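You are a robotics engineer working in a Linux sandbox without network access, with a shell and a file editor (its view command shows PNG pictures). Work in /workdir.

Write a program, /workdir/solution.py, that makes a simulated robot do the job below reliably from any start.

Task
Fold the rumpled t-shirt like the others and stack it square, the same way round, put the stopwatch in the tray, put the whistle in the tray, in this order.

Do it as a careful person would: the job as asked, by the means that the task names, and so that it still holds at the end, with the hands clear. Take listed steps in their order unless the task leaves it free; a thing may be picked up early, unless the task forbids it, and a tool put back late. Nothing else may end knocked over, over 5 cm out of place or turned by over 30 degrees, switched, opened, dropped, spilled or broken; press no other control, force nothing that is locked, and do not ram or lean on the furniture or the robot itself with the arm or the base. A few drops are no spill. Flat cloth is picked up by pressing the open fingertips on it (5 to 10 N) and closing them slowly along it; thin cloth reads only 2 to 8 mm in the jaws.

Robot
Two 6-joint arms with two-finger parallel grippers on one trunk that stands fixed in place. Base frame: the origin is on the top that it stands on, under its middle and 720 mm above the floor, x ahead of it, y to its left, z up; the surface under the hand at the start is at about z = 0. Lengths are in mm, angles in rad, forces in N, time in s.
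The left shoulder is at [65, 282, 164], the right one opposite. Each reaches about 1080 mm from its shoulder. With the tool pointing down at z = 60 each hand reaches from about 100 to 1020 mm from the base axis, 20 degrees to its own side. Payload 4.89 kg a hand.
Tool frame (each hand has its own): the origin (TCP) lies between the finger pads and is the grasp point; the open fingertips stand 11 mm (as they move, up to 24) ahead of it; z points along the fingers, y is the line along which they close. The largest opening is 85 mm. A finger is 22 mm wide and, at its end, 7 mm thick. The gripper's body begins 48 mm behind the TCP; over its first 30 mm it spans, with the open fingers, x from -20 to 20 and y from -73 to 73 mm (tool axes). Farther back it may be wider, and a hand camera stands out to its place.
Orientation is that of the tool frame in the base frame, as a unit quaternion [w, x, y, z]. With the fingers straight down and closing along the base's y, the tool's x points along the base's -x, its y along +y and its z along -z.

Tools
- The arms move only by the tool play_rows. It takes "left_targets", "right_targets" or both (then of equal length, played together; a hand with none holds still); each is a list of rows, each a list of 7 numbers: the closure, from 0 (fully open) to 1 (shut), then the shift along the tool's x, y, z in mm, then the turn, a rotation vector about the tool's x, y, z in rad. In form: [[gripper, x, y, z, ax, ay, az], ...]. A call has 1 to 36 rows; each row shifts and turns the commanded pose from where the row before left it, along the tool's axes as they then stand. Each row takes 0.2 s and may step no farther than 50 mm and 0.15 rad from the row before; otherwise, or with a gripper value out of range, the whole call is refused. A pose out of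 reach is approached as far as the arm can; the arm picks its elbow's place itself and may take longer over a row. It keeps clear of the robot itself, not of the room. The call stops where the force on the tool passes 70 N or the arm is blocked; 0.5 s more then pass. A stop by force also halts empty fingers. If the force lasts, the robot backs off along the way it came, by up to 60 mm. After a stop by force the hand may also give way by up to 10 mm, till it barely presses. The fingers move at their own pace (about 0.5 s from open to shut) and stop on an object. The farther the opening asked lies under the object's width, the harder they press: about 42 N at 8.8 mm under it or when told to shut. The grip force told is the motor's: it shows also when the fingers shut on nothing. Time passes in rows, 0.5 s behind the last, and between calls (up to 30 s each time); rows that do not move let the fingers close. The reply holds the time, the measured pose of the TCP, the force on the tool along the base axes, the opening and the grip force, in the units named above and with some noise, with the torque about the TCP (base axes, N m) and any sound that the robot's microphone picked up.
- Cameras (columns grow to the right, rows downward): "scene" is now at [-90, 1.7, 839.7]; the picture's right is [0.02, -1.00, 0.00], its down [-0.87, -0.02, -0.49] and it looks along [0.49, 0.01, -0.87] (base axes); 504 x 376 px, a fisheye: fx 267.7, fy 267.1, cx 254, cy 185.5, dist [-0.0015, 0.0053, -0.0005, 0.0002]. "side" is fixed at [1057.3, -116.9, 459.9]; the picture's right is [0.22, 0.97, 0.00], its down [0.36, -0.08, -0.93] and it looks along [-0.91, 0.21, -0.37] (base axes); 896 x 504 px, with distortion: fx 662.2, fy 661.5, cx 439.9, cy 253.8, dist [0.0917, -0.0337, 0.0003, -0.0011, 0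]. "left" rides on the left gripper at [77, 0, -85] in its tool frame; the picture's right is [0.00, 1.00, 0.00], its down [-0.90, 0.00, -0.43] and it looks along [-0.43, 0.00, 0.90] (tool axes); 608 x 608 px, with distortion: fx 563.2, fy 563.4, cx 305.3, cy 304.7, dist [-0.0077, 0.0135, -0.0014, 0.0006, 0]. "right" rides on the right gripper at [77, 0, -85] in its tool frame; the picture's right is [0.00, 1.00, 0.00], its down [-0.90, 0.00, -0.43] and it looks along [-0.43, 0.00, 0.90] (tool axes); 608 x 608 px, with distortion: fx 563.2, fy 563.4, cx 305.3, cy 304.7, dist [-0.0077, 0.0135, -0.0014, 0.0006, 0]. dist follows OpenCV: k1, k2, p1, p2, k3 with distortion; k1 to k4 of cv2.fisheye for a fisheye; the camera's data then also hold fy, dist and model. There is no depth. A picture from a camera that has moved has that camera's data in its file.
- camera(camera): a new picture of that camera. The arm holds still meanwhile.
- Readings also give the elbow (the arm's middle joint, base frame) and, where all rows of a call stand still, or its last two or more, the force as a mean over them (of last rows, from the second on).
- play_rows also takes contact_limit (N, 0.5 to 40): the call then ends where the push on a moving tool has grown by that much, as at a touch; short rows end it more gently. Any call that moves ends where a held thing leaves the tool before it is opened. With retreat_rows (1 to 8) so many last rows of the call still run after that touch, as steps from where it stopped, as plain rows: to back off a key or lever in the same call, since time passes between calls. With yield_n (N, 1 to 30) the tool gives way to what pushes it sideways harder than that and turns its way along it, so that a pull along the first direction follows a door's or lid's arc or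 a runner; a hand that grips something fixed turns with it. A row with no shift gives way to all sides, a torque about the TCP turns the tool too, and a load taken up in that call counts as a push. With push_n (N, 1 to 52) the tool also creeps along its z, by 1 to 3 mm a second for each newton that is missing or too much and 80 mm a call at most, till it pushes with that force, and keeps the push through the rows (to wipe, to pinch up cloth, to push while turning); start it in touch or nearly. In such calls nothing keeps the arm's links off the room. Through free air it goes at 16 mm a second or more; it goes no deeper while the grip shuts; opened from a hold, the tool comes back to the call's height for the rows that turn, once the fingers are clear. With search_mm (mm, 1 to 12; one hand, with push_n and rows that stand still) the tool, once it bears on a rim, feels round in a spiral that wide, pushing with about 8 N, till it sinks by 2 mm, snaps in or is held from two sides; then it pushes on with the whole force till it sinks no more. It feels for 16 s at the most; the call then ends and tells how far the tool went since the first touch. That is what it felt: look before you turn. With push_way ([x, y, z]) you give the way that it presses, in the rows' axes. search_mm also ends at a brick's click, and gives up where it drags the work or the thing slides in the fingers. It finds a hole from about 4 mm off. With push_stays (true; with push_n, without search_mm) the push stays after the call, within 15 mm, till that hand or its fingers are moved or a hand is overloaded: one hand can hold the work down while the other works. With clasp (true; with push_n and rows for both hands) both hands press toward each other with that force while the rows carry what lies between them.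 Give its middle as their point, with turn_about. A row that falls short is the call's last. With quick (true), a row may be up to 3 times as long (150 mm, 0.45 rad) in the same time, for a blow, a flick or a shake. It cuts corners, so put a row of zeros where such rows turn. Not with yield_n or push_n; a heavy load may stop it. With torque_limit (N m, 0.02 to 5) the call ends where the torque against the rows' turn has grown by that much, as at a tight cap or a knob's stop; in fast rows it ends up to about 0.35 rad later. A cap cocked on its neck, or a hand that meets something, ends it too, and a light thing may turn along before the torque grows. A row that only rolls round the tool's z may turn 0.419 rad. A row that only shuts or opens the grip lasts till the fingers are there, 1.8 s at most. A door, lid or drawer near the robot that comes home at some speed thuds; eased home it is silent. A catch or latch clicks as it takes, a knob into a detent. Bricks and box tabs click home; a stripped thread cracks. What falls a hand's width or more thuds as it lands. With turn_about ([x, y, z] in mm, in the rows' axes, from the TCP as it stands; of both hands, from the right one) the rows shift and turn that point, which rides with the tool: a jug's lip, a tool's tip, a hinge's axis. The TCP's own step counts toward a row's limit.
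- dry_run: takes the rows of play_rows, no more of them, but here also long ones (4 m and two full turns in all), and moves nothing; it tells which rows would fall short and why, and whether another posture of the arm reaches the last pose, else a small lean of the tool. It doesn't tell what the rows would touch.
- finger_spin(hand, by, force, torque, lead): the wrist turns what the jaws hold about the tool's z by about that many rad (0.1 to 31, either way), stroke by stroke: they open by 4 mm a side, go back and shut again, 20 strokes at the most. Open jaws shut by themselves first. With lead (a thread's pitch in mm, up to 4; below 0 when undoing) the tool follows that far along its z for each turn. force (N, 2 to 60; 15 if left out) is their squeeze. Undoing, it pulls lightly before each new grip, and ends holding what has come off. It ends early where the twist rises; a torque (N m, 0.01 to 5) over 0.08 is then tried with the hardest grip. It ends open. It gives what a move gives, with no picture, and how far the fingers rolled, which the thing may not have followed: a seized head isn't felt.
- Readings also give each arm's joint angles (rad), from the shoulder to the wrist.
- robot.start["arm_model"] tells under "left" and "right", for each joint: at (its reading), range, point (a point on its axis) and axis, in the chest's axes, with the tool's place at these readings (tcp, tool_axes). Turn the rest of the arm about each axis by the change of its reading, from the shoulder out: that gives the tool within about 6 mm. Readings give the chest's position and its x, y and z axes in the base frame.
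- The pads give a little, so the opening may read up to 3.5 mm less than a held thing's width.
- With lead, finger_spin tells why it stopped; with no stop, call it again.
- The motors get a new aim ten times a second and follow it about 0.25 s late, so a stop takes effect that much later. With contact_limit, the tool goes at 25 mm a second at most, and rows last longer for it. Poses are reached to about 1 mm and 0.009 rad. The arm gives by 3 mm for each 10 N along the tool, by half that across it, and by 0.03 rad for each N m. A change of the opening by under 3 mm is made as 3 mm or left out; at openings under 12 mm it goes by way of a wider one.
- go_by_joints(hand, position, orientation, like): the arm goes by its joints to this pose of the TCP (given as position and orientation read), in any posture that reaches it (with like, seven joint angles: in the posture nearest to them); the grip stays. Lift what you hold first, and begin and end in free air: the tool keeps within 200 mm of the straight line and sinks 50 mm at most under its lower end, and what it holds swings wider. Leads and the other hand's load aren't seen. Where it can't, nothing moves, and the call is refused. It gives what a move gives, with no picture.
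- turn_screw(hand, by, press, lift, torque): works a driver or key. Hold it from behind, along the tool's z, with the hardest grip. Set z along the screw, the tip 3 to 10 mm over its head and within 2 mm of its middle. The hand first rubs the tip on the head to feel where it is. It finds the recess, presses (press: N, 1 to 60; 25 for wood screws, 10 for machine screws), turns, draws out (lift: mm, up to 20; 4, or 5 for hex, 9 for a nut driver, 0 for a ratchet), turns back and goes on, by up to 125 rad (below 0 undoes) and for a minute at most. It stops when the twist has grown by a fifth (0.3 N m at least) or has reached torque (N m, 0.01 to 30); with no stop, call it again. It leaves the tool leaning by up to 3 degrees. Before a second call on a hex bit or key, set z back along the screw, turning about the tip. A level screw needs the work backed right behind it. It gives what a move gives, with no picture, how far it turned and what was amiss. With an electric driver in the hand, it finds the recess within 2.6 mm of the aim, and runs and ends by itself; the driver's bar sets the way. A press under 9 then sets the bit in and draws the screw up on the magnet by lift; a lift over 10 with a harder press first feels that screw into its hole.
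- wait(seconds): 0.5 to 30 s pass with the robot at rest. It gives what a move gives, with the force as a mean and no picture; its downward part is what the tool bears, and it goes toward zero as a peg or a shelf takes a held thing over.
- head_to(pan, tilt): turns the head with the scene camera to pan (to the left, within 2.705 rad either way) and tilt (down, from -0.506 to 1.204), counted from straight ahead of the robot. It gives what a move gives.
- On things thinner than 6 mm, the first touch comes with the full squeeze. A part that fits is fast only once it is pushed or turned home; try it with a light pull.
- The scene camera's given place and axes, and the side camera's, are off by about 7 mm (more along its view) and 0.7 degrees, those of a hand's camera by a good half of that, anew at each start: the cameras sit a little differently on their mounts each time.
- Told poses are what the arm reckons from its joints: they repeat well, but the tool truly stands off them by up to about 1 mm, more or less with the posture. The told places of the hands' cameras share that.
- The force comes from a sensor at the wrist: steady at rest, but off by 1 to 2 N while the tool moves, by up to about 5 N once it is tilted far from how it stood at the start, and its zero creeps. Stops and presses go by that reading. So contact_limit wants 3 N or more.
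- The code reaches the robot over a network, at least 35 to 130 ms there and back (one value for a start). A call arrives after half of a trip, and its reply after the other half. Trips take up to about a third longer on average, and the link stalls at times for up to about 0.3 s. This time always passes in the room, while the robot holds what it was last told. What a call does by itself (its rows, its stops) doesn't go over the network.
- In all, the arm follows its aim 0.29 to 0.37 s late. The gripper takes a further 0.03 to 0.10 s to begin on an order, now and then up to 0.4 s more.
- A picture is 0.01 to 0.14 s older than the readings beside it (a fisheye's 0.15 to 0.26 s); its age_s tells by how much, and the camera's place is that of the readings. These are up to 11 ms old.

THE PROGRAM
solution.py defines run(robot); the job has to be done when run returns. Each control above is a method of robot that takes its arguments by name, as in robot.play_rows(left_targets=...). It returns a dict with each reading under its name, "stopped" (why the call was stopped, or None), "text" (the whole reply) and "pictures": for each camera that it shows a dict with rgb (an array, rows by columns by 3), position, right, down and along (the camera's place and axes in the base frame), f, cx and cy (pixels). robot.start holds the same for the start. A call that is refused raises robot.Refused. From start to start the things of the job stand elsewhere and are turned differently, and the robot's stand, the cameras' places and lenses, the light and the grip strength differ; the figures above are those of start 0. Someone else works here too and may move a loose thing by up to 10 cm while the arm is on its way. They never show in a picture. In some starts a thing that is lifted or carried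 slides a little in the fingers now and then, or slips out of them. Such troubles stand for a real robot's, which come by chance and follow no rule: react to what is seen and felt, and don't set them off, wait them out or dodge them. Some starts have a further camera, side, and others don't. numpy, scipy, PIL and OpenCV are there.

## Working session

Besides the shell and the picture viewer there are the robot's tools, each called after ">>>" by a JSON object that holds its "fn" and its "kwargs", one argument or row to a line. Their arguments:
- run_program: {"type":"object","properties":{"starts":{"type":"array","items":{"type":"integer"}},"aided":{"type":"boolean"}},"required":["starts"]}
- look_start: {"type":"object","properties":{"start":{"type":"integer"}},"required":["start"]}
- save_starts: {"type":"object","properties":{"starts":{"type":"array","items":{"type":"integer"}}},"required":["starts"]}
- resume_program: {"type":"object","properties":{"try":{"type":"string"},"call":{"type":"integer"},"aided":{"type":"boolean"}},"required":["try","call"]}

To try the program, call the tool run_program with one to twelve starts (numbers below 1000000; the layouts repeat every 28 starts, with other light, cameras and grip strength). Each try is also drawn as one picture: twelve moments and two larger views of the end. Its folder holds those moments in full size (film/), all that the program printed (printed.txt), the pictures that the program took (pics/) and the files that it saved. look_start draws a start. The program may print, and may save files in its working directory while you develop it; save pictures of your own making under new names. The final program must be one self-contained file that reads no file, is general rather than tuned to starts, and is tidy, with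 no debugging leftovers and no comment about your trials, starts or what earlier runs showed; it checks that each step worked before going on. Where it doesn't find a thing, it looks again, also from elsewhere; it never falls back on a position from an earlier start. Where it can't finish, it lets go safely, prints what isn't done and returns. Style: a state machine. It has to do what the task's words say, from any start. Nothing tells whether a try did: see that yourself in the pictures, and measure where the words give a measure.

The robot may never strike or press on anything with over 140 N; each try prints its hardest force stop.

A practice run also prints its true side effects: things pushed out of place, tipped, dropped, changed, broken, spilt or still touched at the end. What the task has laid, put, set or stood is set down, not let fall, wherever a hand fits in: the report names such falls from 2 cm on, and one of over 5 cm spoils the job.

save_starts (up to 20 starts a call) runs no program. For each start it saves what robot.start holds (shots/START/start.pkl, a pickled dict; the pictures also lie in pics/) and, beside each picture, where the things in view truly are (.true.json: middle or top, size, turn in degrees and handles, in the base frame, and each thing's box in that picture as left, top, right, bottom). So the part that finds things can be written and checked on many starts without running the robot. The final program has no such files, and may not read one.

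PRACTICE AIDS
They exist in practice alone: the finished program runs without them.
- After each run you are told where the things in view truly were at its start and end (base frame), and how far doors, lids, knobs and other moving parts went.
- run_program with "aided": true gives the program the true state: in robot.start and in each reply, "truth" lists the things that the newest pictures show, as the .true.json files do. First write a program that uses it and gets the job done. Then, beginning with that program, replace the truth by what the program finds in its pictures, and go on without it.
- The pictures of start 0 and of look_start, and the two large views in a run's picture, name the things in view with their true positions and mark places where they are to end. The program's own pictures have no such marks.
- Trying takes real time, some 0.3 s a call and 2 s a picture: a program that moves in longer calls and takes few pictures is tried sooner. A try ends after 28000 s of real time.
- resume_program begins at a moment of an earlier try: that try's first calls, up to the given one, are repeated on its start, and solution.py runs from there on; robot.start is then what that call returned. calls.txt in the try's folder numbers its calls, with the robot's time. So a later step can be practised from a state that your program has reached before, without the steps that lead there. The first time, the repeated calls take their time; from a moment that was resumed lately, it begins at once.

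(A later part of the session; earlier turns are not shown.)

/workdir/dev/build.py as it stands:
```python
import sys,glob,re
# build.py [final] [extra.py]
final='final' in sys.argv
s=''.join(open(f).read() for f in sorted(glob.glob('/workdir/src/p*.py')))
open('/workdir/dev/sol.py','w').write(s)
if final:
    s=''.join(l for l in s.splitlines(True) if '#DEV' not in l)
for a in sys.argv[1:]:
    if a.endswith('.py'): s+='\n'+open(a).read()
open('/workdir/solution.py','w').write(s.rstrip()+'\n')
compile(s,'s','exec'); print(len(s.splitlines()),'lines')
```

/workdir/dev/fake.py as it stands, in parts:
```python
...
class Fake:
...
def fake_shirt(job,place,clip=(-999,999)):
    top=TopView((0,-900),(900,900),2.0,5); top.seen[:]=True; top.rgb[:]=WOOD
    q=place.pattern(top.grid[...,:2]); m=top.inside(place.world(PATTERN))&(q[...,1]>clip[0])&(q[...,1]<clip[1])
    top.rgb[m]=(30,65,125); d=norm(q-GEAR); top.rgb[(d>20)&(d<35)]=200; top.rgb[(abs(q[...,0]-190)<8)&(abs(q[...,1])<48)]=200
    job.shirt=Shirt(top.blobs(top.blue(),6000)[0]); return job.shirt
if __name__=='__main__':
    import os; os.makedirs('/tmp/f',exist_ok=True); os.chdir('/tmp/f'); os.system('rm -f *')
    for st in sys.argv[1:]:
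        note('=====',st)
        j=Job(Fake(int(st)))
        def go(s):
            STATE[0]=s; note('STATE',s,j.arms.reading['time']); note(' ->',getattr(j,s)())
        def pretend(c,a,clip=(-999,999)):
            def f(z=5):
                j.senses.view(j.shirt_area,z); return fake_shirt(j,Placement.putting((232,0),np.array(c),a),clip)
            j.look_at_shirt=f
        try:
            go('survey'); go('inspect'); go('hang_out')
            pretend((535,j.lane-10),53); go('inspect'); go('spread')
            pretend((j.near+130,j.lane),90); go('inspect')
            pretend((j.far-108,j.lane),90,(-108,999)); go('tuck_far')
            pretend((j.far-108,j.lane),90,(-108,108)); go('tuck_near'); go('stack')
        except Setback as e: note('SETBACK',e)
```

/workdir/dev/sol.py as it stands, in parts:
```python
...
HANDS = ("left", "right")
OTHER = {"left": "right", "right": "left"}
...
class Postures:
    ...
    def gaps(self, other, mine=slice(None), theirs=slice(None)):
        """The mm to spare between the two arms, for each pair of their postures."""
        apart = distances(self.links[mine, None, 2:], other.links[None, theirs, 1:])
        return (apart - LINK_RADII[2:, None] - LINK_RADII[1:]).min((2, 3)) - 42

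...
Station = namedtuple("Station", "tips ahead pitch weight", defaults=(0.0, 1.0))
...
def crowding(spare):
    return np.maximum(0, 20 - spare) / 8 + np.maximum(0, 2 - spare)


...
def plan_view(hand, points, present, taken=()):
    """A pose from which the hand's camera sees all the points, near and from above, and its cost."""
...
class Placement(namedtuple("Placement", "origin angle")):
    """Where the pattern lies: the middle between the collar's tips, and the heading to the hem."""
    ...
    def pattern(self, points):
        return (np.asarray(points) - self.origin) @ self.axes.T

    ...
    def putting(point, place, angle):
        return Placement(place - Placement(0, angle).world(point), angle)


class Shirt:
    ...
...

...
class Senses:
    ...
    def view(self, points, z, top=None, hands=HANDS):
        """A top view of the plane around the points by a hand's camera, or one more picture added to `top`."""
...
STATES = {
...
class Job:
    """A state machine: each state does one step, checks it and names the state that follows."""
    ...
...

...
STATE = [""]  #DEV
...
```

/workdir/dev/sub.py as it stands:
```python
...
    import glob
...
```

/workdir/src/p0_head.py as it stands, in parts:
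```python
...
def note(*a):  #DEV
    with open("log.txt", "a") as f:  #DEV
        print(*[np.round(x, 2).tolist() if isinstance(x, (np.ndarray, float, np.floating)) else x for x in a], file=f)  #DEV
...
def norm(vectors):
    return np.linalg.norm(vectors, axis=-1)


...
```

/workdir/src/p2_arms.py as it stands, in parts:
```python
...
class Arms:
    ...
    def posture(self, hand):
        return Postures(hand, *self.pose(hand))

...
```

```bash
# For each state: how often it may be entered, and the state that follows a setback in it.
STATES = {
    "survey": (3, "survey"),
    "inspect": (30, "inspect"),
    "hang_out": (7, "inspect"),
    "spread": (16, "inspect"),
    "first_tuck": (7, "inspect"),
    "second_tuck": (6, "inspect"),
    "stack": (5, "inspect"),
    "check_stack": (6, "check_stack"),
    "unstack": (3, "check_stack"),
    "look_over": (16, "look_over"),
    "pick_up": (12, "look_over"),
    "set_down": (12, "look_over"),
}


class Job:
    """A state machine: each state does one step, checks it and names the state that follows."""

    def __init__(self, robot):
        self.arms = Arms(robot)
        self.senses = Senses(robot, self.arms)
        self.cloth = Cloth(self.arms)
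        self.entered = Counter()
        self.undone = ["t-shirt"] + [item.name for item in ITEMS]
        self.pile = self.shirt = self.shirt_area = self.side = self.lane = None
        self.tucks, self.tucked_side, self.spreads, self.setbacks = 0, 0, 0, 0
        self.tray = self.item = self.thing = self.spots = self.move = None
        self.last_seen = {}

    def run(self):
        state = "survey"
        while state != "done" and self.entered[state] < STATES[state][0]:
            self.entered[state] += 1
            STATE[0] = state  #DEV
            note("STATE", state, self.arms.reading["time"])  #DEV
            if self.arms.reading["time"] > LIMIT and "t-shirt" in self.undone and state in ("hang_out", "spread", "unstack"): break  #DEV
            try:
                state = getattr(self, state)()
            except Setback as setback:
                note("SETBACK", setback)  #DEV
                print(f"Setback in {state}: {setback}")
                self.setbacks += 1
                self.let_go()
                state = STATES[state][1]
        with contextlib.suppress(Setback):
            self.arms.rest(1)
        for name in self.undone:
            print("Not done: the", name, "isn't neatly on its pile" if name == "t-shirt" else "isn't in the tray")

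    def let_go(self):
        """Sets down whatever the hands hold, opens them and lifts them clear."""
        arms = self.arms
        shut = [hand for hand in HANDS if arms.aim[hand][2] == 0]
        holding = [hand for hand in shut if arms.opening(hand) > 0.8]
        with contextlib.suppress(Setback):
            if holding and self.item:
                arms.move(arms.shifted(holding, (20 - arms.aim[holding[0]][0][2]) * UP), contact_limit=5.0)
            elif holding:
                middle = np.mean([arms.aim[hand][0] for hand in shut], 0)
                if max(arms.aim[hand][0][2] for hand in holding) > 90:
                    self.tucks = 0
                    shift = at_height(self.lane_point(0.5) - middle[:2], 0)
                    lowest = min(arms.aim[hand][0][2] for hand in shut)
                    self.shirt_area = rectangle(self.lane_point(0.5), 0, 450, 560)
                    arms.move(arms.shifted(shut, 100 * UP), arms.shifted(shut, shift + 100 * UP),
                              arms.shifted(shut, shift + (70 - lowest) * UP), speed=36)
                    for hand in holding:
                        arms.move(arms.shifted([hand], (65 - arms.aim[hand][0][2]) * UP))
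        for hand in HANDS:
            if arms.aim[hand][0][2] < TRAVEL_HEIGHT or hand in shut:
                gap = min(WIDE, arms.opening(hand) + 20)
                with contextlib.suppress(Setback):
                    arms.move(*(arms.shifted([hand], z * UP, gap) for z in (1, 2, 4, 100)))

    # -------- finding the shirt

    def survey(self):
        """Finds the pile and the heap, and picks a free lane of the table beside the pile to work in."""
        self.pile = self.senses.locate("pile", find_pile, 300, 30)
        middle = next(self.senses.sightings(self.loose_cloth, 15, None, 1), None)
        if middle is None:
            raise Setback("the shirt wasn't found")
        self.side = 1 if middle[1] > self.pile.centre[1] else -1
        top = self.senses.overview()
        things = [self.pile] + [finder(top) for finder in (find_tray, find_stopwatch, find_whistle)]
        points = np.vstack([thing.outline for thing in things if thing and self.side * (thing.centre - middle)[1] < 0])
        border = np.max(self.side * points[points[:, 0] > LANE_START - 65, 1], initial=-270)
        self.lane = self.side * (border + 50 + SHIRT_LENGTH / 2)
        self.shirt_area = rectangle(middle, 0, 320, 320)
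        note("  lane", self.lane, "edge", self.senses.table_edge, VAR)  #DEV
        return "inspect"

    def lane_point(self, share, aside=0.0):
        """A point in the lane, from its near end (0) to the table's edge (1), so far away from the pile."""
        return np.array([LANE_START + share * (self.senses.table_edge - 25 - LANE_START), self.lane + self.side * aside])

    def loose_cloth(self, top):
        off_pile = top.distance_to(top.inside(self.pile.outline)) > 14
        blobs = top.blobs(morph(top.blue() & off_pile, cv2.MORPH_OPEN, 5 / top.step), 6000)
        return blobs[0] if blobs else None

    def look_at_shirt(self):
        z = 5 + 2 * self.tucks
        elsewhere = (rectangle(place, 0, 450, 450) for place in self.senses.sightings(self.loose_cloth, z, None, 1))
        for area in itertools.chain([self.shirt_area], elsewhere):
            top = self.senses.view(area, z)
            blob = self.loose_cloth(top)
            if blob:
                break
        else:
            raise Setback("the shirt wasn't found")
        for _ in range(2):
            hidden = blob.cut_off()
            if len(hidden) * top.step < 25:
                break
            self.senses.view(rectangle((hidden.min(0) + hidden.max(0)) / 2, 0, *(np.ptp(hidden, axis=0) + 200)), z, top)
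            blob = self.loose_cloth(top) or blob
        self.shirt_area = rectangle(blob.centre, blob.angle, blob.length + 30, blob.width + 30)
        self.shirt = Shirt(blob)
        draw(self.shirt, self.senses)  #DEV

    def inspect(self):
        """Looks at how far the shirt has come and picks the next step."""
        self.look_at_shirt()
        shirt = self.shirt
        if self.tucks == 2:
            truth(self, "strip")  #DEV
            return "stack" if shirt.is_strip(leeway=3 * (self.entered["second_tuck"] - 1)) else "hang_out"
        if self.tucks == 1 and shirt.can_be_tucked(-self.tucked_side, 0.74):
            return "second_tuck"
        self.tucks = 0
        sides = [side for side in (1, -1) if shirt.can_be_tucked(side, 0.86)]
        if sides:
            self.tucked_side = max(sides, key=lambda side: shirt.flatness((SLEEVE[0], side * SLEEVE[1])))
            return "first_tuck"
        if self.spreads > 4 or shirt.blob.area < 0.36 * SHIRT_AREA or shirt.match < (0.15 if shirt.logo else 0.25):
            return "hang_out"
        return "spread"

    def clear_of_pile(self, point):
        """The point, or the nearest one on the shirt where the fingers won't land on the pile."""
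        points = np.vstack([point, self.shirt.blob.points[::3]])
        clear = points[cKDTree(self.pile.points[::3]).query(points)[0] > 38]
        return clear[np.argmin(norm(clear - point))] if len(clear) else point

    def fold_line(self, side):
        inset = 15 + 5 * (self.setbacks % 3)
        return [self.shirt.end_of_line(side * across, at_hem, inset) for at_hem, across in enumerate(VAR["fold"])]

    # -------- opening it out

    def hang_out(self):
        blob = self.shirt.blob
        middle = blob.points.mean(0)
        hull = blob.outline[cv2.convexHull(blob.outline.astype(np.float32), returnPoints=False)[:, 0]]
        tips = [self.clear_of_pile(blob.tip(point, unit(heading(point - middle)))) for point in hull]
        return self.open_out(sorted(tips, key=lambda tip: -norm(tip - middle)), middle, 0)

    def unstack(self):
        frame = Placement(self.pile.centre, self.pile.angle)
        return self.open_out(frame.world([(80, 70), (80, -70), (-60, 70), (-60, -70)]), self.pile.centre, PILE_TOP + 6)

    def open_out(self, tips, middle, z):
        """Hangs the shirt by the first tip in reach, takes its lowest corner too, and lays it down between the two."""
        cloth, side = self.cloth, self.side
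        self.tucks = self.spreads = 0
        first, index = ("left", 0) if side > 0 else ("right", 1)
        twist = VAR["twist"]
        trail = [Station([(*self.lane_point(0.5, aside), height)], twist * share) for aside, height, share
                 in ((-215, 680, 1), (-215, 600, 1), (-95, 555, 1), (85, 440, 1), (235, 280, 0.5), (325, 170, 0))]
        for tip in tips:
            across = wrap(heading(tip - middle) + 90, 180)
            stations = [Station([(*tip, z)], across, 0, UPRIGHT), Station([(*middle, 260 + 6 * z)], across * 0.6)]
            way = cloth.plan(stations + trail, {0: (first,)})
            if way.spare > 5:
                break
        cloth.pinch(way, stations[0], 70)
        cloth.carry(way.poses[1:3], speed=48, sway=2)
        self.senses.peek()  #DEV
        cloth.carry(way.poses[3:])

        tail = self.loose_cloth(self.senses.view(rectangle(self.lane_point(0.5, -120), 0, 240, 300), 8, hands=[OTHER[first]]))
        if tail is None:
            raise Setback("the shirt's end didn't come down on the table")
        truth(self, "tail")  #DEV
        tip = self.clear_of_pile(tail.tip(self.lane_point(0.5, -215), np.array([0, -side]), 300))
        laying = Laying(self.lane_point(0.9, 35), 0, 330, 430)
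        stations = [Station([trail[-1].tips[0], (*tip, 0)][::side], 0, 0, UPRIGHT), pair(self.lane_point(0.4, 35), 270, 0, 430),
                    pair(laying.end - (350, 0), 390, 0, 430)]
        way = cloth.plan(stations + laying._replace(span=520).lowering(), {index: way.grips[0]})
        note("  tail tip", tip)  #DEV
        cloth.pinch(way, stations[0], 50, only=OTHER[first])
        cloth.carry(way.poses[1:len(stations)])
        return self.lay(way, cloth.stretch(way, laying, 550))

    def lay(self, way, laying):
        self.senses.peek()  #DEV
        middle = laying.end - unit(laying.ahead) * (laying.depth / 2 - 10)
        self.shirt_area = rectangle(middle, laying.ahead, laying.depth + 70, max(laying.span, 490) + 70)
        self.cloth.lay(way, laying)
        return "inspect"

    def spread(self):
        """Hangs the shirt by the two corners of its clearest edge and lays it out, chest up."""
        cloth, options = self.cloth, []
        self.spreads += 1
        for doubt, points, toward in sorted(self.shirt.edges(), key=lambda edge: edge[0]):
            points = [self.clear_of_pile(point) for point in points]
            for ahead, share in ((180, 0), (0, 1)):
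                if abs(wrap(ahead - toward)) < 115 and all(option[0] > doubt for option in options):
                    laying = Laying(self.lane_point(share), ahead, 410, np.clip(norm(points[0] - points[1]), 200, 420))
                    stations = laying.lifting(points, toward)
                    way = cloth.plan(stations + laying.lowering())
                    options.append((doubt + way.cost + 100 * (way.spare < -5), way, stations, laying))
        _, way, stations, laying = min(options, key=lambda option: option[0])
        note("  spread", stations[0].tips, "from", stations[0].ahead, "ahead", laying.ahead)  #DEV
        cloth.pinch(way, stations[0], 42)
        cloth.carry(way.poses[1:len(stations)])
        return self.lay(way, cloth.stretch(way, laying, 440))

    # -------- folding it

    def first_tuck(self):
        """Hangs the shirt by one fold line and lays it down with that side and its sleeve underneath."""
        cloth, options = self.cloth, []
        points, toward = self.fold_line(self.tucked_side), self.shirt.placement.angle + 90 * self.tucked_side
        for ahead, share, dislike in ((0, 0.92, 0), (180, 0.1, 10)):
            if abs(wrap(ahead - toward)) < 115:
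                laying = Laying(self.lane_point(share), ahead, FOLD + SLEEVE[1] - 10, norm(points[0] - points[1]) + 20, -30)
                stations = laying.lifting(points, toward)
                way = cloth.plan(stations + laying.lowering())
                options.append((way.cost + dislike, way, stations, laying))
        _, way, stations, laying = min(options, key=lambda option: option[0])
        if way.spare < -5:
            return "spread"
        note("  tuck", np.array(points))  #DEV
        cloth.pinch(way, stations[0], 32)
        cloth.carry(way.poses[1:len(stations)])
        self.lay(way, laying)
        self.tucks = 1
        return "inspect"

    def second_tuck(self):
        """Peels the shirt up by the other fold line till that sleeve hangs, and lays it back on the sleeve."""
        cloth, points = self.cloth, self.fold_line(-self.tucked_side)
        centre, ahead, span = abreast(points, self.shirt.placement.angle - 90 * self.tucked_side)
        course = ((75, 100, 15, 0, 1), (182, 188, 20, 0, 1), (92, 96, 20, -15, 1), (25, 24, 20, -30, 2), (2, 10, 8, -30, 4))
        stations = [pair(centre, 0, ahead, span, 0, UPRIGHT)]
        stations += [pair(centre - back * unit(ahead), z, ahead, span + taut, *tilt) for back, z, taut, *tilt in course]
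        way = cloth.plan(and_off(stations))
        note("  tuck", np.array(points))  #DEV
        cloth.pinch(way, stations[0], 32)
        cloth.carry(way.poses[1:3], speed=34, sway=3)
        self.senses.peek()  #DEV
        cloth.carry(way.poses[3:-2], speed=28, sway=2)
        cloth.release(way)
        self.shirt_area = rectangle(centre - FOLD * unit(ahead), ahead, 300, 550)
        self.tucks = 2
        return "inspect"

    def stack(self):
        """Hangs the folded strip by its middle and lays it on the pile, the hem's half underneath."""
        cloth, strip = self.cloth, self.shirt.strip()
        pile = self.pile = self.senses.locate("pile", find_pile, 300, 30, self.pile.centre)
        centre, span = strip.world((-2, 0)), self.shirt.width_at(0) - 80
        turn, hang = wrap(pile.angle - strip.angle), pile.centre - 115 * unit(pile.angle)
        stations = [pair(centre, 2, strip.angle, span, 0, UPRIGHT)]
        stations += [pair(centre + (hang - centre) * share, z, strip.angle + turn * turned, span + 6, 0, 0.5)
                     for share, turned, z in ((0, 0, 130), (0, 0, 270), (0.5, 0.55, 310), (1, 1, 305))]
        stations += [pair(pile.centre + far * unit(pile.angle), PILE_TOP + z, pile.angle, span + 8, *tilt)
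                     for far, z, *tilt in ((-100, 235, 0, 0.5), (10, 115, -15, 1), (90, 30, -40, 2), (112, 16, -40, 4))]
        way = cloth.plan(and_off(stations))
        cloth.pinch(way, stations[0], 50)
        cloth.carry(way.poses[1:5], speed=36, sway=4)
        self.senses.peek()  #DEV
        truth(self, "hang")  #DEV
        cloth.carry(way.poses[5:-2], speed=26, sway=2)
        cloth.release(way)
        return "check_stack"

    def check_stack(self):
        frame = Placement(self.pile.centre, self.pile.angle)
        top = self.senses.view(rectangle(frame.origin, frame.angle, 360, 340), PILE_TOP + 18)
        truth(self, "end")  #DEV
        self.senses.peek()  #DEV
        if is_neat_stack(top, frame):
            self.undone.remove("t-shirt")
        elif self.entered["unstack"] < 0:
            return "unstack"
        return "look_over"

    # -------- the small things

    def look_over(self):
        """Looks into the tray, and finds the first thing that isn't in it yet."""
        self.tray = self.senses.locate("tray", find_tray, 210, TRAY_RIM, self.tray and self.tray.centre, -self.side)
        frame = Placement(self.tray.centre, self.tray.angle)
        floor = self.tray.top.at_level(TRAY_FLOOR + 14)
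        floor.seen &= floor.inside(rectangle(frame.origin, frame.angle, TRAY_LENGTH, TRAY_WIDTH))
        inside = {item: item.finder(floor) for item in ITEMS}
        missing = [item for item in ITEMS if inside[item] is None]
        self.undone = [name for name in self.undone if name == "t-shirt"] + [item.name for item in missing]
        note("  inside", *[frame.pattern(t.centre) for t in inside.values() if t])  #DEV
        if not missing:
            return "done"
        self.item = item = missing[0]
        self.spots = frame.world([(end * (TRAY_LENGTH - item.length - 32) / 2, 0) for end in (1, -1)])
        for other in filter(None, inside.values()):
            self.spots = [max(self.spots, key=lambda spot: norm(spot - other.centre))]
        self.thing = self.senses.locate(item.name, item.finder, 130, item.height - 3, self.last_seen.get(item), -self.side)
        return "pick_up"

    def pick_up(self):
        """Comes down over the thing, looking again on the way, and grips it across its width."""
        arms, item = self.arms, self.item
        hands, heights = HANDS, [130, 50]
        for _ in range(7):
            self.last_seen[item] = self.thing.centre
            self.move = plan_move(self.thing, self.tray, self.spots, {hand: arms.posture(hand) for hand in hands})
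            hand, frame = self.move[:2]
            above = tool_place(at_height(self.thing.centre, GRIP_HEIGHT), frame, item.width) - heights[0] * frame[:, 2]
            arms.send(hand, (above, frame, WIDE), [self.over_spot(50)])
            top = TopView(self.thing.centre - 170, self.thing.centre + 170, 1.0, item.height - 3)
            seen = item.finder(top.add(self.senses.picture(hand)))
            if seen is None:
                raise Setback(f"the {item.name} is no longer where it was")
            steady = norm(seen.centre - self.thing.centre) < 10 and abs(wrap(seen.angle - self.thing.angle, 180)) < 12
            note("  seen", seen.centre, seen.angle, seen.length, seen.width, self.move.hand, self.move.turn, self.move.cost)  #DEV
            if steady and len(heights) == 1:
                break
            self.thing, hands, heights = seen, [hand] if steady else HANDS, heights[1:] if steady else [130, 50]
        else:
            raise Setback(f"the {item.name} doesn't keep still")
        place, gap = tool_place(at_height(seen.centre, GRIP_HEIGHT), frame, item.width), item.width + 26
        arms.move({hand: (place - 36 * frame[:, 2], frame, gap)}, {hand: (place - 28 * frame[:, 2], frame, gap)})
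        if arms.move({hand: (place, frame, gap)}, contact_limit=6.0) and norm(arms.aim[hand][0] - place) > 5:
            raise Setback(f"the fingers met something above the {item.name}")
        arms.move(arms.shifted([hand], gap=item.width + 8), arms.shifted([hand], gap=0))
        self.check_grip()
        return "set_down"

    def check_grip(self):
        if abs(self.arms.opening(self.move.hand) + 1 - self.item.width) > 8:
            raise Setback(f"the {self.item.name} isn't well in the hand")

    def over_spot(self, height):
        frame = Rotation.from_euler("z", self.move.turn, degrees=True).as_matrix() @ self.move.frame
        return tool_place(at_height(self.move.spot, GRIP_HEIGHT + height), frame, self.item.width), frame

    def set_down(self):
        """Carries the thing low to the tray, lowers it till it bears on the floor, and lets go."""
        arms, hand = self.arms, self.move.hand
        line = np.linspace(self.thing.centre, self.move.spot, 12)
        height = PILE_TOP + 65 if cKDTree(self.pile.outline).query(line)[0].min() < 55 else TRAY_RIM + 14
        arms.move(arms.shifted([hand], 8 * UP), arms.shifted([hand], height * UP), {hand: self.over_spot(height)}, speed=30)
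        self.check_grip()
        top = TopView(self.tray.centre - 170, self.tray.centre + 170, 1.0, TRAY_RIM).add(self.senses.picture(hand))
        note("  tray mismatch", tray_mismatch(top, self.tray))  #DEV
        if tray_mismatch(top, self.tray) > 0.12:
            self.follow_tray()
        touched = arms.move({hand: self.over_spot(TRAY_FLOOR - 3)}, contact_limit=4.0)
        note("  touched", touched, arms.aim[hand][0][2] - self.over_spot(0)[0][2])  #DEV
        gap = arms.opening(hand) + 14
        arms.move(arms.shifted([hand], 0.8 * UP * touched), arms.shifted([hand], 0.8 * UP * touched, gap),
                  *(arms.shifted([hand], z * UP, gap) for z in (4, 20, 110)))
        self.last_seen[self.item] = self.move.spot
        return "look_over"

    def follow_tray(self):
        """Finds a tray that has been moved, with the free hand's camera, and takes the held thing over it again."""
        arms, hand = self.arms, self.move.hand
        spot = Placement(self.tray.centre, self.tray.angle).pattern(self.move.spot)
        top = TopView(self.tray.centre - 260, self.tray.centre + 260, 2.0, TRAY_RIM)
        place, frame = self.over_spot(230)
        for along in (40, -90):
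            arms.move({hand: (place + at_height(along * frame[:, 0], 0), frame)}, speed=30)
            top.add(self.senses.picture(hand))
        tray = find_tray(top)
        if tray is None:
            raise Setback("the tray is no longer where it was")
        turn = wrap(tray.angle - self.tray.angle, 180)
        self.move = self.move._replace(turn=self.move.turn + turn, spot=Placement(tray.centre, self.tray.angle + turn).world(spot))
        self.tray = tray
        arms.move({hand: self.over_spot(TRAY_RIM + 14)}, speed=30)
        self.check_grip()


def run(robot):
    Job(robot).run()
E
echo 'LIMIT = 290  #DEV' >> src/p9_dev.py
python3 - <<'E'
def sub(p,a,b):
    s=open(p).read(); assert a in s,(p,a); open(p,'w').write(s.replace(a,b))
sub('src/p0_head.py','import itertools','import contextlib\nimport itertools')
sub('src/p0_head.py','import namedtuple','import Counter, namedtuple')
sub('src/p5_skills.py','PILE_TOP, PILE_LENGTH, PILE_WIDTH = 41.0, 244.0, 215.0\n','LANE_START = 275.0\n')
sub('src/p2_arms.py','''    def out_of_the_way(''','''    def rest(self, step):
        self.travel({hand: self.resting_aims(hand)[step] for hand in HANDS})

    def out_of_the_way(''')
sub('src/p3_vision.py','''        self.eyes = []
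''','''        self.pictures = []

    @property
    def eyes(self):
        return [picture.eye for picture in self.pictures]

    def at_level(self, z):
        """The same pictures laid onto another plane."""
        top = TopView(self.low, self.grid[-1, -1, :2], self.step, z)
        for picture in self.pictures:
            top.add(picture)
        return top
''')
sub('src/p3_vision.py','self.eyes.append(picture.eye)','self.pictures.append(picture)')
sub('src/p3_vision.py','return (r > 2.1 * g)','return self.seen & (r > 2.1 * g)')
sub('src/p3_vision.py','''def find_tray(top):''','''def find_table_edge(top):
    """The x of the first sharp line that runs across the view."""
    shade = np.log(top.rgb + 5)
    change = np.abs(shade[:, 4:] - shade[:, :-4]).sum(-1)
    contrast = np.ma.median(np.ma.array(change, mask=~(top.seen[:, 4:] & top.seen[:, :-4])), 0).filled(0)
    if contrast.max() < 0.3:
        return None
    first = np.argmax(contrast > min(0.5, 0.7 * contrast.max()))
    return top.low[0] + (first + np.argmax(contrast[first:first + 6]) + 2) * top.step


def tray_mismatch(top, tray):
    """The share of a view that belies a tray at this place."""
    expected = top.inside(rectangle(tray.centre, tray.angle, tray.length, tray.width))
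    wrong = top.yellow() & (top.distance_to(expected) > 9) | (top.distance_to(top.yellow()) > 9) & (top.distance_to(~expected) > 9)
    return (wrong & top.seen & ~top.grey() & ~top.red()).sum() / max(1, top.seen.sum())


def find_tray(top):''')
sub('src/p4_shirt.py','''SHIRT_LENGTH, HALF_BODY, HALF_SPREAD = 482.0, 171.0, 268.0
GEAR = np.array([145.0, 0.0])
FOLD = 108.0
''','''SHIRT_LENGTH, HALF_BODY, SHIRT_AREA = 482.0, 171.0, cv2.contourArea(PATTERN)
GEAR, SLEEVE = np.array([145.0, 0.0]), np.array([126.0, 268.0])
FOLD = 98.0
PILE_TOP, PILE_LENGTH, PILE_WIDTH = 41.0, 244.0, 215.0
''')
open('src/p4_shirt.py','a').write('''
    def edges(self):
        """For each edge to hang the shirt by: how doubtful it is, two places to pinch, and the way to lay it."""
        hidden = 1 - self.blob.area / SHIRT_AREA
        turned = 0 if self.logo else 180
        shoulders, hems, doubts = {}, {}, {}
        for side in (1, -1):
            corner = self.placement.world((SHIRT_LENGTH, side * HALF_BODY))
            hems[side] = self.blob.tip(corner, unit(self.placement.angle + side * 35))
            by_sleeve = hidden > 0.25 and norm(hems[side] - corner) > 70 and self.flatness((100, side * 220), 50) > 0.6
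            shoulders[side] = self.end_of_line(side * (190 if by_sleeve else 140), False)
            doubts[side] = [40 * (1 - self.flatness((down, side * across), 70))
                            for down, across in ((49, 158), (126, 268), (330, HALF_BODY), (SHIRT_LENGTH, HALF_BODY))]
        note("  doubts", {k: np.round(v).tolist() for k, v in doubts.items()})  #DEV
        for side in (1, -1):
            yield sum(doubts[side]), [shoulders[side], hems[side]], self.placement.angle + 90 * side + turned
        yield sum(doubts[1][:2] + doubts[-1][:2]) + (-40 if VAR["top"] and hidden > 0.25 else 60), list(shoulders.values()), self.placement.angle + 180 + turned
        yield sum(doubts[1][2:] + doubts[-1][2:]) + 60, list(hems.values()), self.placement.angle + turned

    def can_be_tucked(self, side, least_share):
        """Whether the shirt lies chest up and open enough, and flat at both ends of this side's fold line."""
        parts = (((10, 30), 70), ((45, 140), 60), ((330, HALF_BODY), 90), ((SHIRT_LENGTH, 95), 70))
        flat = [self.flatness((down, side * across), radius) for (down, across), radius in parts]
        length = norm(self.end_of_line(side * FOLD, False, 0) - self.end_of_line(side * FOLD, True, 0))
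        note("  flat", side, np.array(flat), "length", length, "share", self.blob.area / SHIRT_AREA, "creases", self.blob.creases())  #DEV
        return self.logo and min(flat) > 0.75 and length > SHIRT_LENGTH - 45 and self.blob.area > least_share * SHIRT_AREA

    def strip(self):
        """The middle of the shirt with both sides tucked under, and its heading to the hem."""
        angle = self.logo.angle if self.logo else self.blob.angle
        return Placement(self.blob.centre, angle + wrap(self.blob.angle - angle, 180))

    def width_at(self, down):
        along = self.strip().pattern(self.blob.points)[:, 0]
        return np.sum(np.abs(along - down) < 20) * self.blob.top.step**2 / 40

    def is_strip(self, leeway):
        """Whether the shirt is an even strip of its full length, with the print in the middle."""
        if not self.logo:
            return False
        widths = np.array([self.width_at(down) for down in (-170, -85, 0, 100, 200)])
        aside = self.strip().pattern(self.logo.centre)[1]
        note("  strip", widths, "aside", aside, "length", self.blob.length, "fill", self.blob.fill, "creases", self.blob.creases())  #DEV
        return (self.blob.length > SHIRT_LENGTH - 15 - leeway and abs(aside) < 12 + leeway
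                and widths[:3].min() > 185 - leeway and self.blob.width < 228 + leeway)


def is_neat_stack(top, pile):
    """Whether the shirt on top lies chest up, square and within the pile's edges."""
    blob = next((blob for blob in top.blobs(top.blue(), 30000) if top.sample(blob.mask, pile.origin)), None)
    logo = blob and find_logo(blob)
    if not logo:
        return False
    overhang = (np.abs(pile.pattern(blob.outline)) - (PILE_LENGTH / 2, PILE_WIDTH / 2)).max()
    off = np.abs(pile.pattern(logo.centre) + (PILE_LENGTH / 2, 0) - GEAR).max()
    note("  STACK", pile.pattern(blob.outline).min(0), pile.pattern(blob.outline).max(0), "logo", pile.pattern(logo.centre), wrap(logo.angle - pile.angle), "fill", blob.fill, "creases", blob.creases())  #DEV
    return overhang < 22 and off < 20 and abs(wrap(logo.angle - pile.angle)) < 10
''')
sub('src/p3_vision.py','''    def tip(self''','''    def creases(self):
        """The share of the plain cloth that lies in the shade of a wrinkle."""
        plain = (self.top.distance_to(~self.mask | self.printed()) > 12).astype(np.float32)
        near, wide = (cv2.GaussianBlur(self.top.rgb[..., 2] * plain, (0, 0), size / self.top.step)
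                      / (cv2.GaussianBlur(plain, (0, 0), size / self.top.step) + 1e-6) for size in (2.5, 16))
        return np.mean((near < 0.88 * wide)[plain > 0])

    def tip(self''')
E
cat > dev/sub.py <<'E'
def sub(p,a,b):
    import glob
    p=glob.glob(f'/workdir/src/{p}*')[0]
    s=open(p).read(); assert s.count(a)>=1,(p,a); open(p,'w').write(s.replace(a,b))
E
python3 dev/build.py
```

```text
1480 lines
```

```bash
cd /workdir && python3 - <<'E'
s=open('dev/fake.py').read()
s=s[:s.index("if __name__")]+'''if __name__=='__main__':
    import os; os.makedirs('/tmp/f',exist_ok=True); os.chdir('/tmp/f'); os.system('rm -f *')
    for st in sys.argv[1:]:
        note('=====',st)
        j=Job(Fake(int(st)))
        def go(s):
            STATE[0]=s; j.entered[s]+=1; note('STATE',s,j.arms.reading['time']); note(' ->',getattr(j,s)())
        def pretend(c,a,clip=(-999,999)):
            def f(z=5):
                j.senses.view(j.shirt_area,z); return fake_shirt(j,Placement.putting((241,0),np.array(c),a),clip)
            j.look_at_shirt=f; go('inspect')
        try:
            go('survey'); go('inspect'); go('hang_out')
            a=-90*j.side; k=-j.side; C=lambda a,b:sorted((k*a,k*b))
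            pretend((535,j.lane-10),53*k,C(-100,999)); go('spread')
            pretend(j.lane_point(0)+(140,0),a,C(-999,150)); go('first_tuck')
            pretend(j.lane_point(.92)-(98,0),a,C(-98,999)); go('second_tuck')
            pretend(j.lane_point(.92)-(98,0),a,(-100,100)); go('stack'); j.tucks=0
            pretend(j.lane_point(1)-(140,0),a,C(-150,999)); go('first_tuck')
            pretend(j.lane_point(.1)+(98,0),a,C(-999,98)); go('second_tuck')
            pretend(j.lane_point(.1)+(98,0),a,(-100,100)); go('stack'); go('check_stack'); go('unstack')
            pretend(j.lane_point(0)+(170,0),0); go('first_tuck')
        except Setback as e: note('SETBACK',e)
'''
s=s.replace("abs(q[...,0]-190)","abs(q[...,0]-195)")
open('dev/fake.py','w').write(s)
E
time python3 dev/fake.py 0 23 7 12; grep -E "=====|STATE|plan|TIGHT|SETBACK|->|lane|routes|strip" /tmp/f/log.txt | tr '\n' ' ' | sed 's/STATE/\n/g; s/=====/\n=====/g' | sed "s/'//g" | cut -c1-250
```

```text
===== 0 
 survey 0.0   lane -260.0 edge 684.0 {twist: -70, fold: (95, 95), top: 0}  -> inspect 
 inspect 2.3  -> hang_out 
 hang_out 4.0   plan ((right, 0),) spare 17.62 cost 2.83   plan ((left, 1), (right, 0)) spare 45.51 cost 0.05   plan ((left, 1), (right, 0)) spare 77.14 cost 0.02  -> inspect 
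 inspect 43.8  -> spread 
 spread 47.1   plan ((right, 1), (left, 0)) spare 20.46 cost 3.79   plan ((right, 1), (left, 0)) spare 23.02 cost 2.5  -> inspect 
 inspect 65.6  -> first_tuck 
 first_tuck 68.9   plan ((left, 1), (right, 0)) spare 23.01 cost 0.88   plan ((left, 1), (right, 0)) spare 23.01 cost 0.11  -> inspect 
 inspect 85.9  -> second_tuck 
 second_tuck 89.2   plan ((right, 1), (left, 0)) spare 18.63 cost 2.7  -> inspect 
 inspect 103.4   strip [190.0, 200.0, 197.0, 190.0, 190.0] aside 0.73 length 482.0 fill 0.98 creases 0.0  -> stack 
 stack 106.1   plan ((left, 1), (right, 1)) spare 14.52 cost 14.45   routes [-66.35, -117.21, -28.64, -32.41, 12.69]  -> check_stack 
 inspect 135.2  -> first_tuck 
 first_tuck 138.3   plan ((right, 1), (left, 0)) spare 2.87 cost 9.44   plan ((right, 1), (left, 0)) spare 2.87 cost 7.74  -> inspect 
 inspect 157.7  -> second_tuck 
 second_tuck 161.2   plan ((left, 1), (right, 0)) spare 47.03 cost 0.87  -> inspect 
 inspect 175.4   strip [190.0, 200.0, 197.0, 190.0, 190.0] aside -0.43 length 482.0 fill 0.98 creases 0.0  -> stack 
 stack 178.1   plan ((left, 1), (right, 1)) spare 14.52 cost 14.54   routes [-40.41, -69.03, -26.59, -45.19, -16.82]    TIGHT [71.21, 169.05, -13.35]  -> check_stack 
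 check_stack 203.1   routes [-18.14, -36.93, 32.87]  -> look_over 
 unstack 207.4   plan ((right, 0),) spare 17.62 cost 3.33   plan ((left, 1), (right, 0)) spare 45.51 cost 0.66   plan ((left, 1), (right, 0)) spare 77.14 cost 0.02  -> inspect 
 inspect 255.4  -> first_tuck 
 first_tuck 258.7   plan ((left, 1), (right, 1)) spare 22.27 cost 2.08   plan ((right, 1), (left, 0)) spare 2.56 cost 9.39   plan ((left, 1), (right, 1)) spare 23.63 cost 0.11  -> inspect 
===== 23 
 survey 0.0   lane -360.5 edge 669.0 {twist: -70, fold: (95, 95), top: 0}  -> inspect 
 inspect 1.7  -> hang_out 
 hang_out 3.8   plan ((right, 0),) spare 27.71 cost 2.47   plan ((left, 1), (right, 0)) spare 26.63 cost 1.31   plan ((left, 1), (right, 0)) spare 32.99 cost 0.24  -> inspect 
 inspect 46.2  -> spread 
 spread 49.5   plan ((right, 1), (left, 0)) spare 23.29 cost 3.76   plan ((right, 1), (left, 0)) spare 18.1 cost 1.69  -> inspect 
 inspect 68.0  -> first_tuck 
 first_tuck 71.3   plan ((left, 1), (right, 0)) spare 22.76 cost 1.59   plan ((left, 1), (right, 0)) spare 22.76 cost 0.87  -> inspect 
 inspect 88.3  -> second_tuck 
 second_tuck 91.6   plan ((right, 1), (left, 0)) spare 25.27 cost 1.82  -> inspect 
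 inspect 106.0   strip [200.0, 190.0, 200.0, 200.0, 200.0] aside -0.0 length 484.0 fill 0.98 creases 0.0  -> stack 
 stack 108.9   plan ((left, 1), (right, 1)) spare 17.44 cost 14.44   routes [-82.0, -112.19, -28.73, -37.92, 15.6]  -> check_stack 
 inspect 136.8  -> first_tuck 
 first_tuck 139.9   plan ((right, 0), (left, 0)) spare 33.49 cost 4.97   plan ((right, 0), (left, 0)) spare 33.49 cost 3.91  -> inspect 
 inspect 156.7  -> second_tuck 
 second_tuck 160.0   plan ((left, 1), (right, 1)) spare 67.17 cost 0.64  -> inspect 
 inspect 174.0   strip [200.0, 190.0, 200.0, 200.0, 200.0] aside -1.0 length 484.0 fill 0.98 creases 0.0  -> stack 
 stack 176.5   plan ((left, 1), (right, 1)) spare 5.31 cost 17.73   routes [-6.48, -7.81, -7.54, -37.45, 0.66]  -> check_stack 
 check_stack 201.5  -> look_over 
 unstack 203.6   plan ((right, 0),) spare 28.93 cost 2.24   plan ((left, 1), (right, 0)) spare 26.63 cost 1.32   plan ((left, 1), (right, 0)) spare 32.99 cost 0.24  -> inspect 
 inspect 248.8  -> first_tuck 
 first_tuck 252.1   plan ((left, 1), (right, 1)) spare 23.35 cost 4.7   plan ((right, 1), (left, 0)) spare 4.28 cost 9.64   plan ((left, 1), (right, 1)) spare 23.35 cost 0.87  -> inspect 
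===== 7 
 survey 0.0   lane -38.51 edge 705.0 {twist: -70, fold: (95, 95), top: 0}  -> inspect 
 inspect 4.5  -> hang_out 
 hang_out 6.2   plan ((right, 0),) spare 13.13 cost 7.91   plan ((left, 1), (right, 0)) spare 84.03 cost 0.27   plan ((left, 1), (right, 0)) spare 89.94 cost 0.01  -> inspect 
 inspect 47.6  -> spread 
 spread 51.1   plan ((right, 1), (left, 0)) spare 20.37 cost 1.13   plan ((right, 1), (left, 0)) spare 33.04 cost 0.75  -> inspect 
 inspect 71.3  -> first_tuck 
 first_tuck 74.4   plan ((left, 1), (right, 0)) spare 79.59 cost 0.87   plan ((left, 1), (right, 0)) spare 79.59 cost 0.03  -> inspect 
 inspect 91.4  -> second_tuck 
 second_tuck 94.7   plan ((right, 1), (left, 0)) spare 37.34 cost 1.11  -> inspect 
 inspect 108.9   strip [200.0, 190.0, 200.0, 200.0, 200.0] aside -0.0 length 484.0 fill 0.98 creases 0.0  -> stack 
 stack 111.6   plan ((left, 1), (right, 0)) spare 16.08 cost 7.34   routes [-26.07, 14.82]  -> check_stack 
 inspect 134.8  -> first_tuck 
 first_tuck 137.7   plan ((right, 1), (left, 0)) spare 18.54 cost 5.58   plan ((right, 1), (left, 0)) spare 18.54 cost 4.74  -> inspect 
 inspect 155.3  -> second_tuck 
 second_tuck 158.4   plan ((left, 1), (right, 0)) spare 81.59 cost 0.83  -> inspect 
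 inspect 172.4   strip [200.0, 190.0, 200.0, 200.0, 200.0] aside -0.0 length 484.0 fill 0.98 creases 0.0  -> stack 
 stack 175.1   plan ((left, 1), (right, 0)) spare 19.81 cost 6.98   routes [-114.7, -58.59, -43.08, -32.29, 18.49]  -> check_stack 
 check_stack 204.0  -> look_over 
 unstack 206.7   plan ((right, 0),) spare 13.13 cost 13.45   plan ((left, 1), (right, 0)) spare 84.03 cost 0.06   plan ((left, 1), (right, 0)) spare 89.94 cost 0.01  -> inspect 
 inspect 251.1  -> first_tuck 
 first_tuck 254.6   plan ((left, 1), (right, 1)) spare 48.05 cost 1.77   plan ((right, 1), (left, 0)) spare 17.56 cost 6.39   plan ((left, 1), (right, 1)) spare 79.59 cost 0.03  -> inspect 
===== 12 
 survey 0.0   lane -401.0 edge 702.0 {twist: -70, fold: (95, 95), top: 0}  -> inspect 
 inspect 2.3  -> hang_out 
 hang_out 4.0   plan ((right, 0),) spare 46.66 cost 2.38    TIGHT [37.24, 213.01, -87.97]   plan ((left, 1), (right, 0)) spare 23.57 cost 0.8    TIGHT [46.91, 213.01, -64.41]   plan ((left, 1), (right, 0)) spare 19.31 cost 0.12  -> inspect 
 inspect 44.4  -> spread 
 spread 47.7   plan ((right, 1), (left, 0)) spare 19.54 cost 4.46   plan ((right, 1), (left, 0)) spare 21.67 cost 1.25  -> inspect 
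 inspect 66.4  -> first_tuck 
 first_tuck 69.7   plan ((left, 1), (right, 0)) spare 27.04 cost 3.09   plan ((left, 1), (right, 0)) spare 27.04 cost 2.41  -> inspect 
 inspect 86.9  -> second_tuck 
 second_tuck 90.2   plan ((right, 1), (left, 0)) spare 20.78 cost 0.83  -> inspect 
 inspect 104.4   strip [200.0, 190.0, 200.0, 200.0, 200.0] aside -0.0 length 484.0 fill 0.98 creases 0.0  -> stack 
 stack 107.3   plan ((left, 1), (right, 1)) spare 21.08 cost 14.9   routes [-29.09, -40.34, -6.5, -28.23, 6.36]  -> check_stack 
 inspect 131.3  -> first_tuck 
 first_tuck 134.6   plan ((right, 0), (left, 0)) spare 27.58 cost 3.36   plan ((right, 0), (left, 0)) spare 27.58 cost 1.41  -> inspect 
 inspect 151.6  -> second_tuck 
 second_tuck 156.7   plan ((left, 1), (right, 0)) spare 38.59 cost 0.84  -> inspect 
 inspect 170.9   strip [200.0, 190.0, 200.0, 200.0, 200.0] aside -0.0 length 484.0 fill 0.98 creases 0.0  -> stack 
 stack 173.6   plan ((left, 1), (right, 1)) spare 1.68 cost 18.64   routes [-44.84, -61.56, -14.97, -38.07, 0.0]    TIGHT [28.53, 171.35, -3.23]  -> check_stack 
 check_stack 198.4   routes [-8.19, -18.88, 42.63]  -> look_over 
 unstack 202.5   plan ((right, 0),) spare 42.63 cost 3.02   plan ((left, 1), (right, 0)) spare 23.57 cost 1.2   plan ((left, 1), (right, 0)) spare 19.31 cost 0.12  -> inspect 
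 inspect 250.9  -> first_tuck 
 first_tuck 254.2   plan ((left, 1), (right, 1)) spare 18.6 cost 7.42   plan ((right, 1), (left, 0)) spare 10.36 cost 10.5   plan ((left, 1), (right, 1)) spare 27.59 cost 2.41  -> inspect 
real	1m8.148s
user	1m5.776s
sys	0m1.303s
```

```bash
cd /workdir && PYTHONPATH=dev python3 - <<'E'
from sub import sub
sub('p4','''        along = self.strip().pattern(self.blob.points)[:, 0]
        return np.sum(np.abs(along - down) < 20) * self.blob.top.step**2 / 40
''','''        along = self.strip().pattern(self.blob.points)[:, 0]
        return np.maximum(0, 1 - np.abs(along - down) / 25).sum() * self.blob.top.step**2 / 25
''')
sub('p1','def plan_view(hand, points, present, taken=()):','def plan_view(hand, points, present, taken=(), other=None):')
sub('p1','''    for eye in taken:
''','''    if other is not None:
        cost += crowding(postures.gaps(other)[:, 0] - 10)
    for eye in taken:
''')
sub('p1','''near and from above, and its cost."""''','''near and from above, and its cost.

    It keeps away from the camera places `taken` before, and from the `other` arm's posture if that must stay.
    """''')
sub('p5','''        plans = {hand: plan_view(hand, points, self.arms.posture(hand), top.eyes if top else ()) for hand in hands}
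''','''        other = self.arms.posture(OTHER[hands[0]]) if len(hands) == 1 else None
        plans = {hand: plan_view(hand, points, self.arms.posture(hand), top.eyes if top else (), other) for hand in hands}
''')
sub('p2','''        for hand in () if alone else HANDS:
''','''        if len(goals) == 2:
            middle = np.mean([goal[0] for goal in goals.values()], 0)
            apart = {hand: (place + 70 * (place - middle) / norm(place - middle), *rest) for hand, (place, *rest) in goals.items()}
            orders += [[{hand: apart[hand] for hand in stage} for stage in stages] + [goals] for stages in orders]
        for hand in () if alone else HANDS:
''')
sub('p6','''        trail = [Station([(*self.lane_point(0.5, aside), height)], twist * share) for''','''        room = LANE_LIMIT - side * self.lane
        trail = [Station([(*self.lane_point(0.5, min(aside, room)), height)], twist * share) for''')
sub('p5','LANE_START = 275.0','LANE_START, LANE_LIMIT = 275.0, 700.0')
E
cat > dev/items.py <<'E'
def run(robot):
    job=Job(robot); job.inspect=lambda:"look_over"; job.undone.remove("t-shirt"); job.run()
E
python3 dev/build.py; python3 dev/fake.py 0 12; grep -E "=====|TIGHT|SETBACK|routes" /tmp/f/log.txt; python3 dev/build.py dev/items.py; cat > /tmp/d.py <<'E'
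import sys; sys.path.insert(0,'/workdir/dev')
from fake import *
import os; os.chdir('/tmp/f'); os.system('rm -f *')
job=Job(Fake(0)); job.inspect=lambda:"look_over"; job.check_grip=lambda:0; job.undone.remove("t-shirt"); STATES['look_over']=(2,'look_over'); job.run()
E
python3 /tmp/d.py; cut -c1-150 /tmp/f/log.txt | head -40
```

```text
1491 lines
===== 0
  routes [-66.23, -117.22, -26.0, -49.48, -118.5, -25.23, -30.05, 15.91]
  routes [-39.8, -68.85, -24.48, -57.87, -57.87, -57.87, -42.79, -18.3]
   TIGHT [70.9, 169.05, -14.72]
  routes [-16.76, -34.77, 32.87]
===== 12
  routes [-45.17, -61.74, -15.22, -86.33, -86.33, -92.42, -38.49, 0.0]
   TIGHT [28.48, 171.35, -3.02]
  routes [-8.37, -19.1, 42.35]
1494 lines
Not done: the stopwatch isn't in the tray
Not done: the whistle isn't in the tray
STATE survey 0.0
  picture 1 scene
  rows 8 t 2.3 | l [510.0, 135.0, 335.0] [0.0, 0.0, 0.0] 85.0 | r [531.0, -182.0, 352.0] [0.0, 0.0, 0.0] 85.0
  picture 2 left
  found pile [493.38, 162.97] 14.04 249.87 211.07
  picture 3 scene
  picture 4 scene
  lane -260.0 edge 684.0 {'twist': 70, 'fold': (102, 90), 'top': 0}
STATE inspect 2.3
STATE look_over 2.3
  picture 5 scene
  routes [-34.71, -107.88, -26.29, -44.37, -83.06, -44.37, -23.3, -27.64]
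   TIGHT [151.31, 52.04, -29.9]
  rows 28 t 8.6 | l [538.0, 380.0, 257.0] [0.0, 0.0, 0.0] 85.0 | r [243.0, 277.0, 210.0] [0.0, 0.0, 0.0] 85.0
  picture 6 right
  found tray [214.0, 259.5] 90.0 159.0 117.0
  inside
  picture 7 scene
  rows 5 t 10.3 | l [538.0, 380.0, 257.0] [0.0, 0.0, 0.0] 85.0 | r [222.0, 83.0, 137.0] [0.0, 0.0, 0.0] 85.0
  picture 8 right
  found stopwatch [205.63, 55.6] 52.13 58.36 43.89
STATE pick_up 10.3
  rows 5 t 12.0 | l [460.0, 156.0, 257.0] [0.0, 0.0, 0.0] 85.0 | r [225.0, 81.0, 153.0] [0.0, 0.0, 0.0] 85.0
  picture 9 right
  seen [204.96, 54.59] 52.31 56.64 44.27 right 37.87 1.67
  rows 2 t 13.1 | l [460.0, 156.0, 257.0] [0.0, 0.0, 0.0] 85.0 | r [214.0, 66.0, 75.0] [0.0, 0.0, 0.0] 85.0
  picture 10 right
  seen [204.45, 54.72] 52.13 55.82 43.89 right 37.69 1.64
  rows 2 t 14.2 | r [211.0, 63.0, 54.0] [0.0, 0.0, 0.0] 72.0
  rows 1 t 15.1 | r [207.0, 58.0, 26.0] [0.0, 0.0, 0.0] 72.0
  rows 2 t 16.2 | r [207.0, 58.0, 26.0] [0.0, 0.0, 4.6] 4
STATE set_down 16.2
  rows 9 t 18.7 | r [214.0, 232.0, 70.0] [0.0, 0.0, 0.0] 4
  picture 11 right
  tray mismatch 0.0
  rows 1 t 19.6 | r [214.0, 232.0, 27.0] [0.0, 0.0, 1.3] 4
  touched False 1.0
   TIGHT [185.48, 44.41, -2.22]
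  rows 6 t 21.5 | r [214.0, 232.0, 137.0] [0.0, 0.0, 0.0] 18.0
STATE look_over 21.5
```

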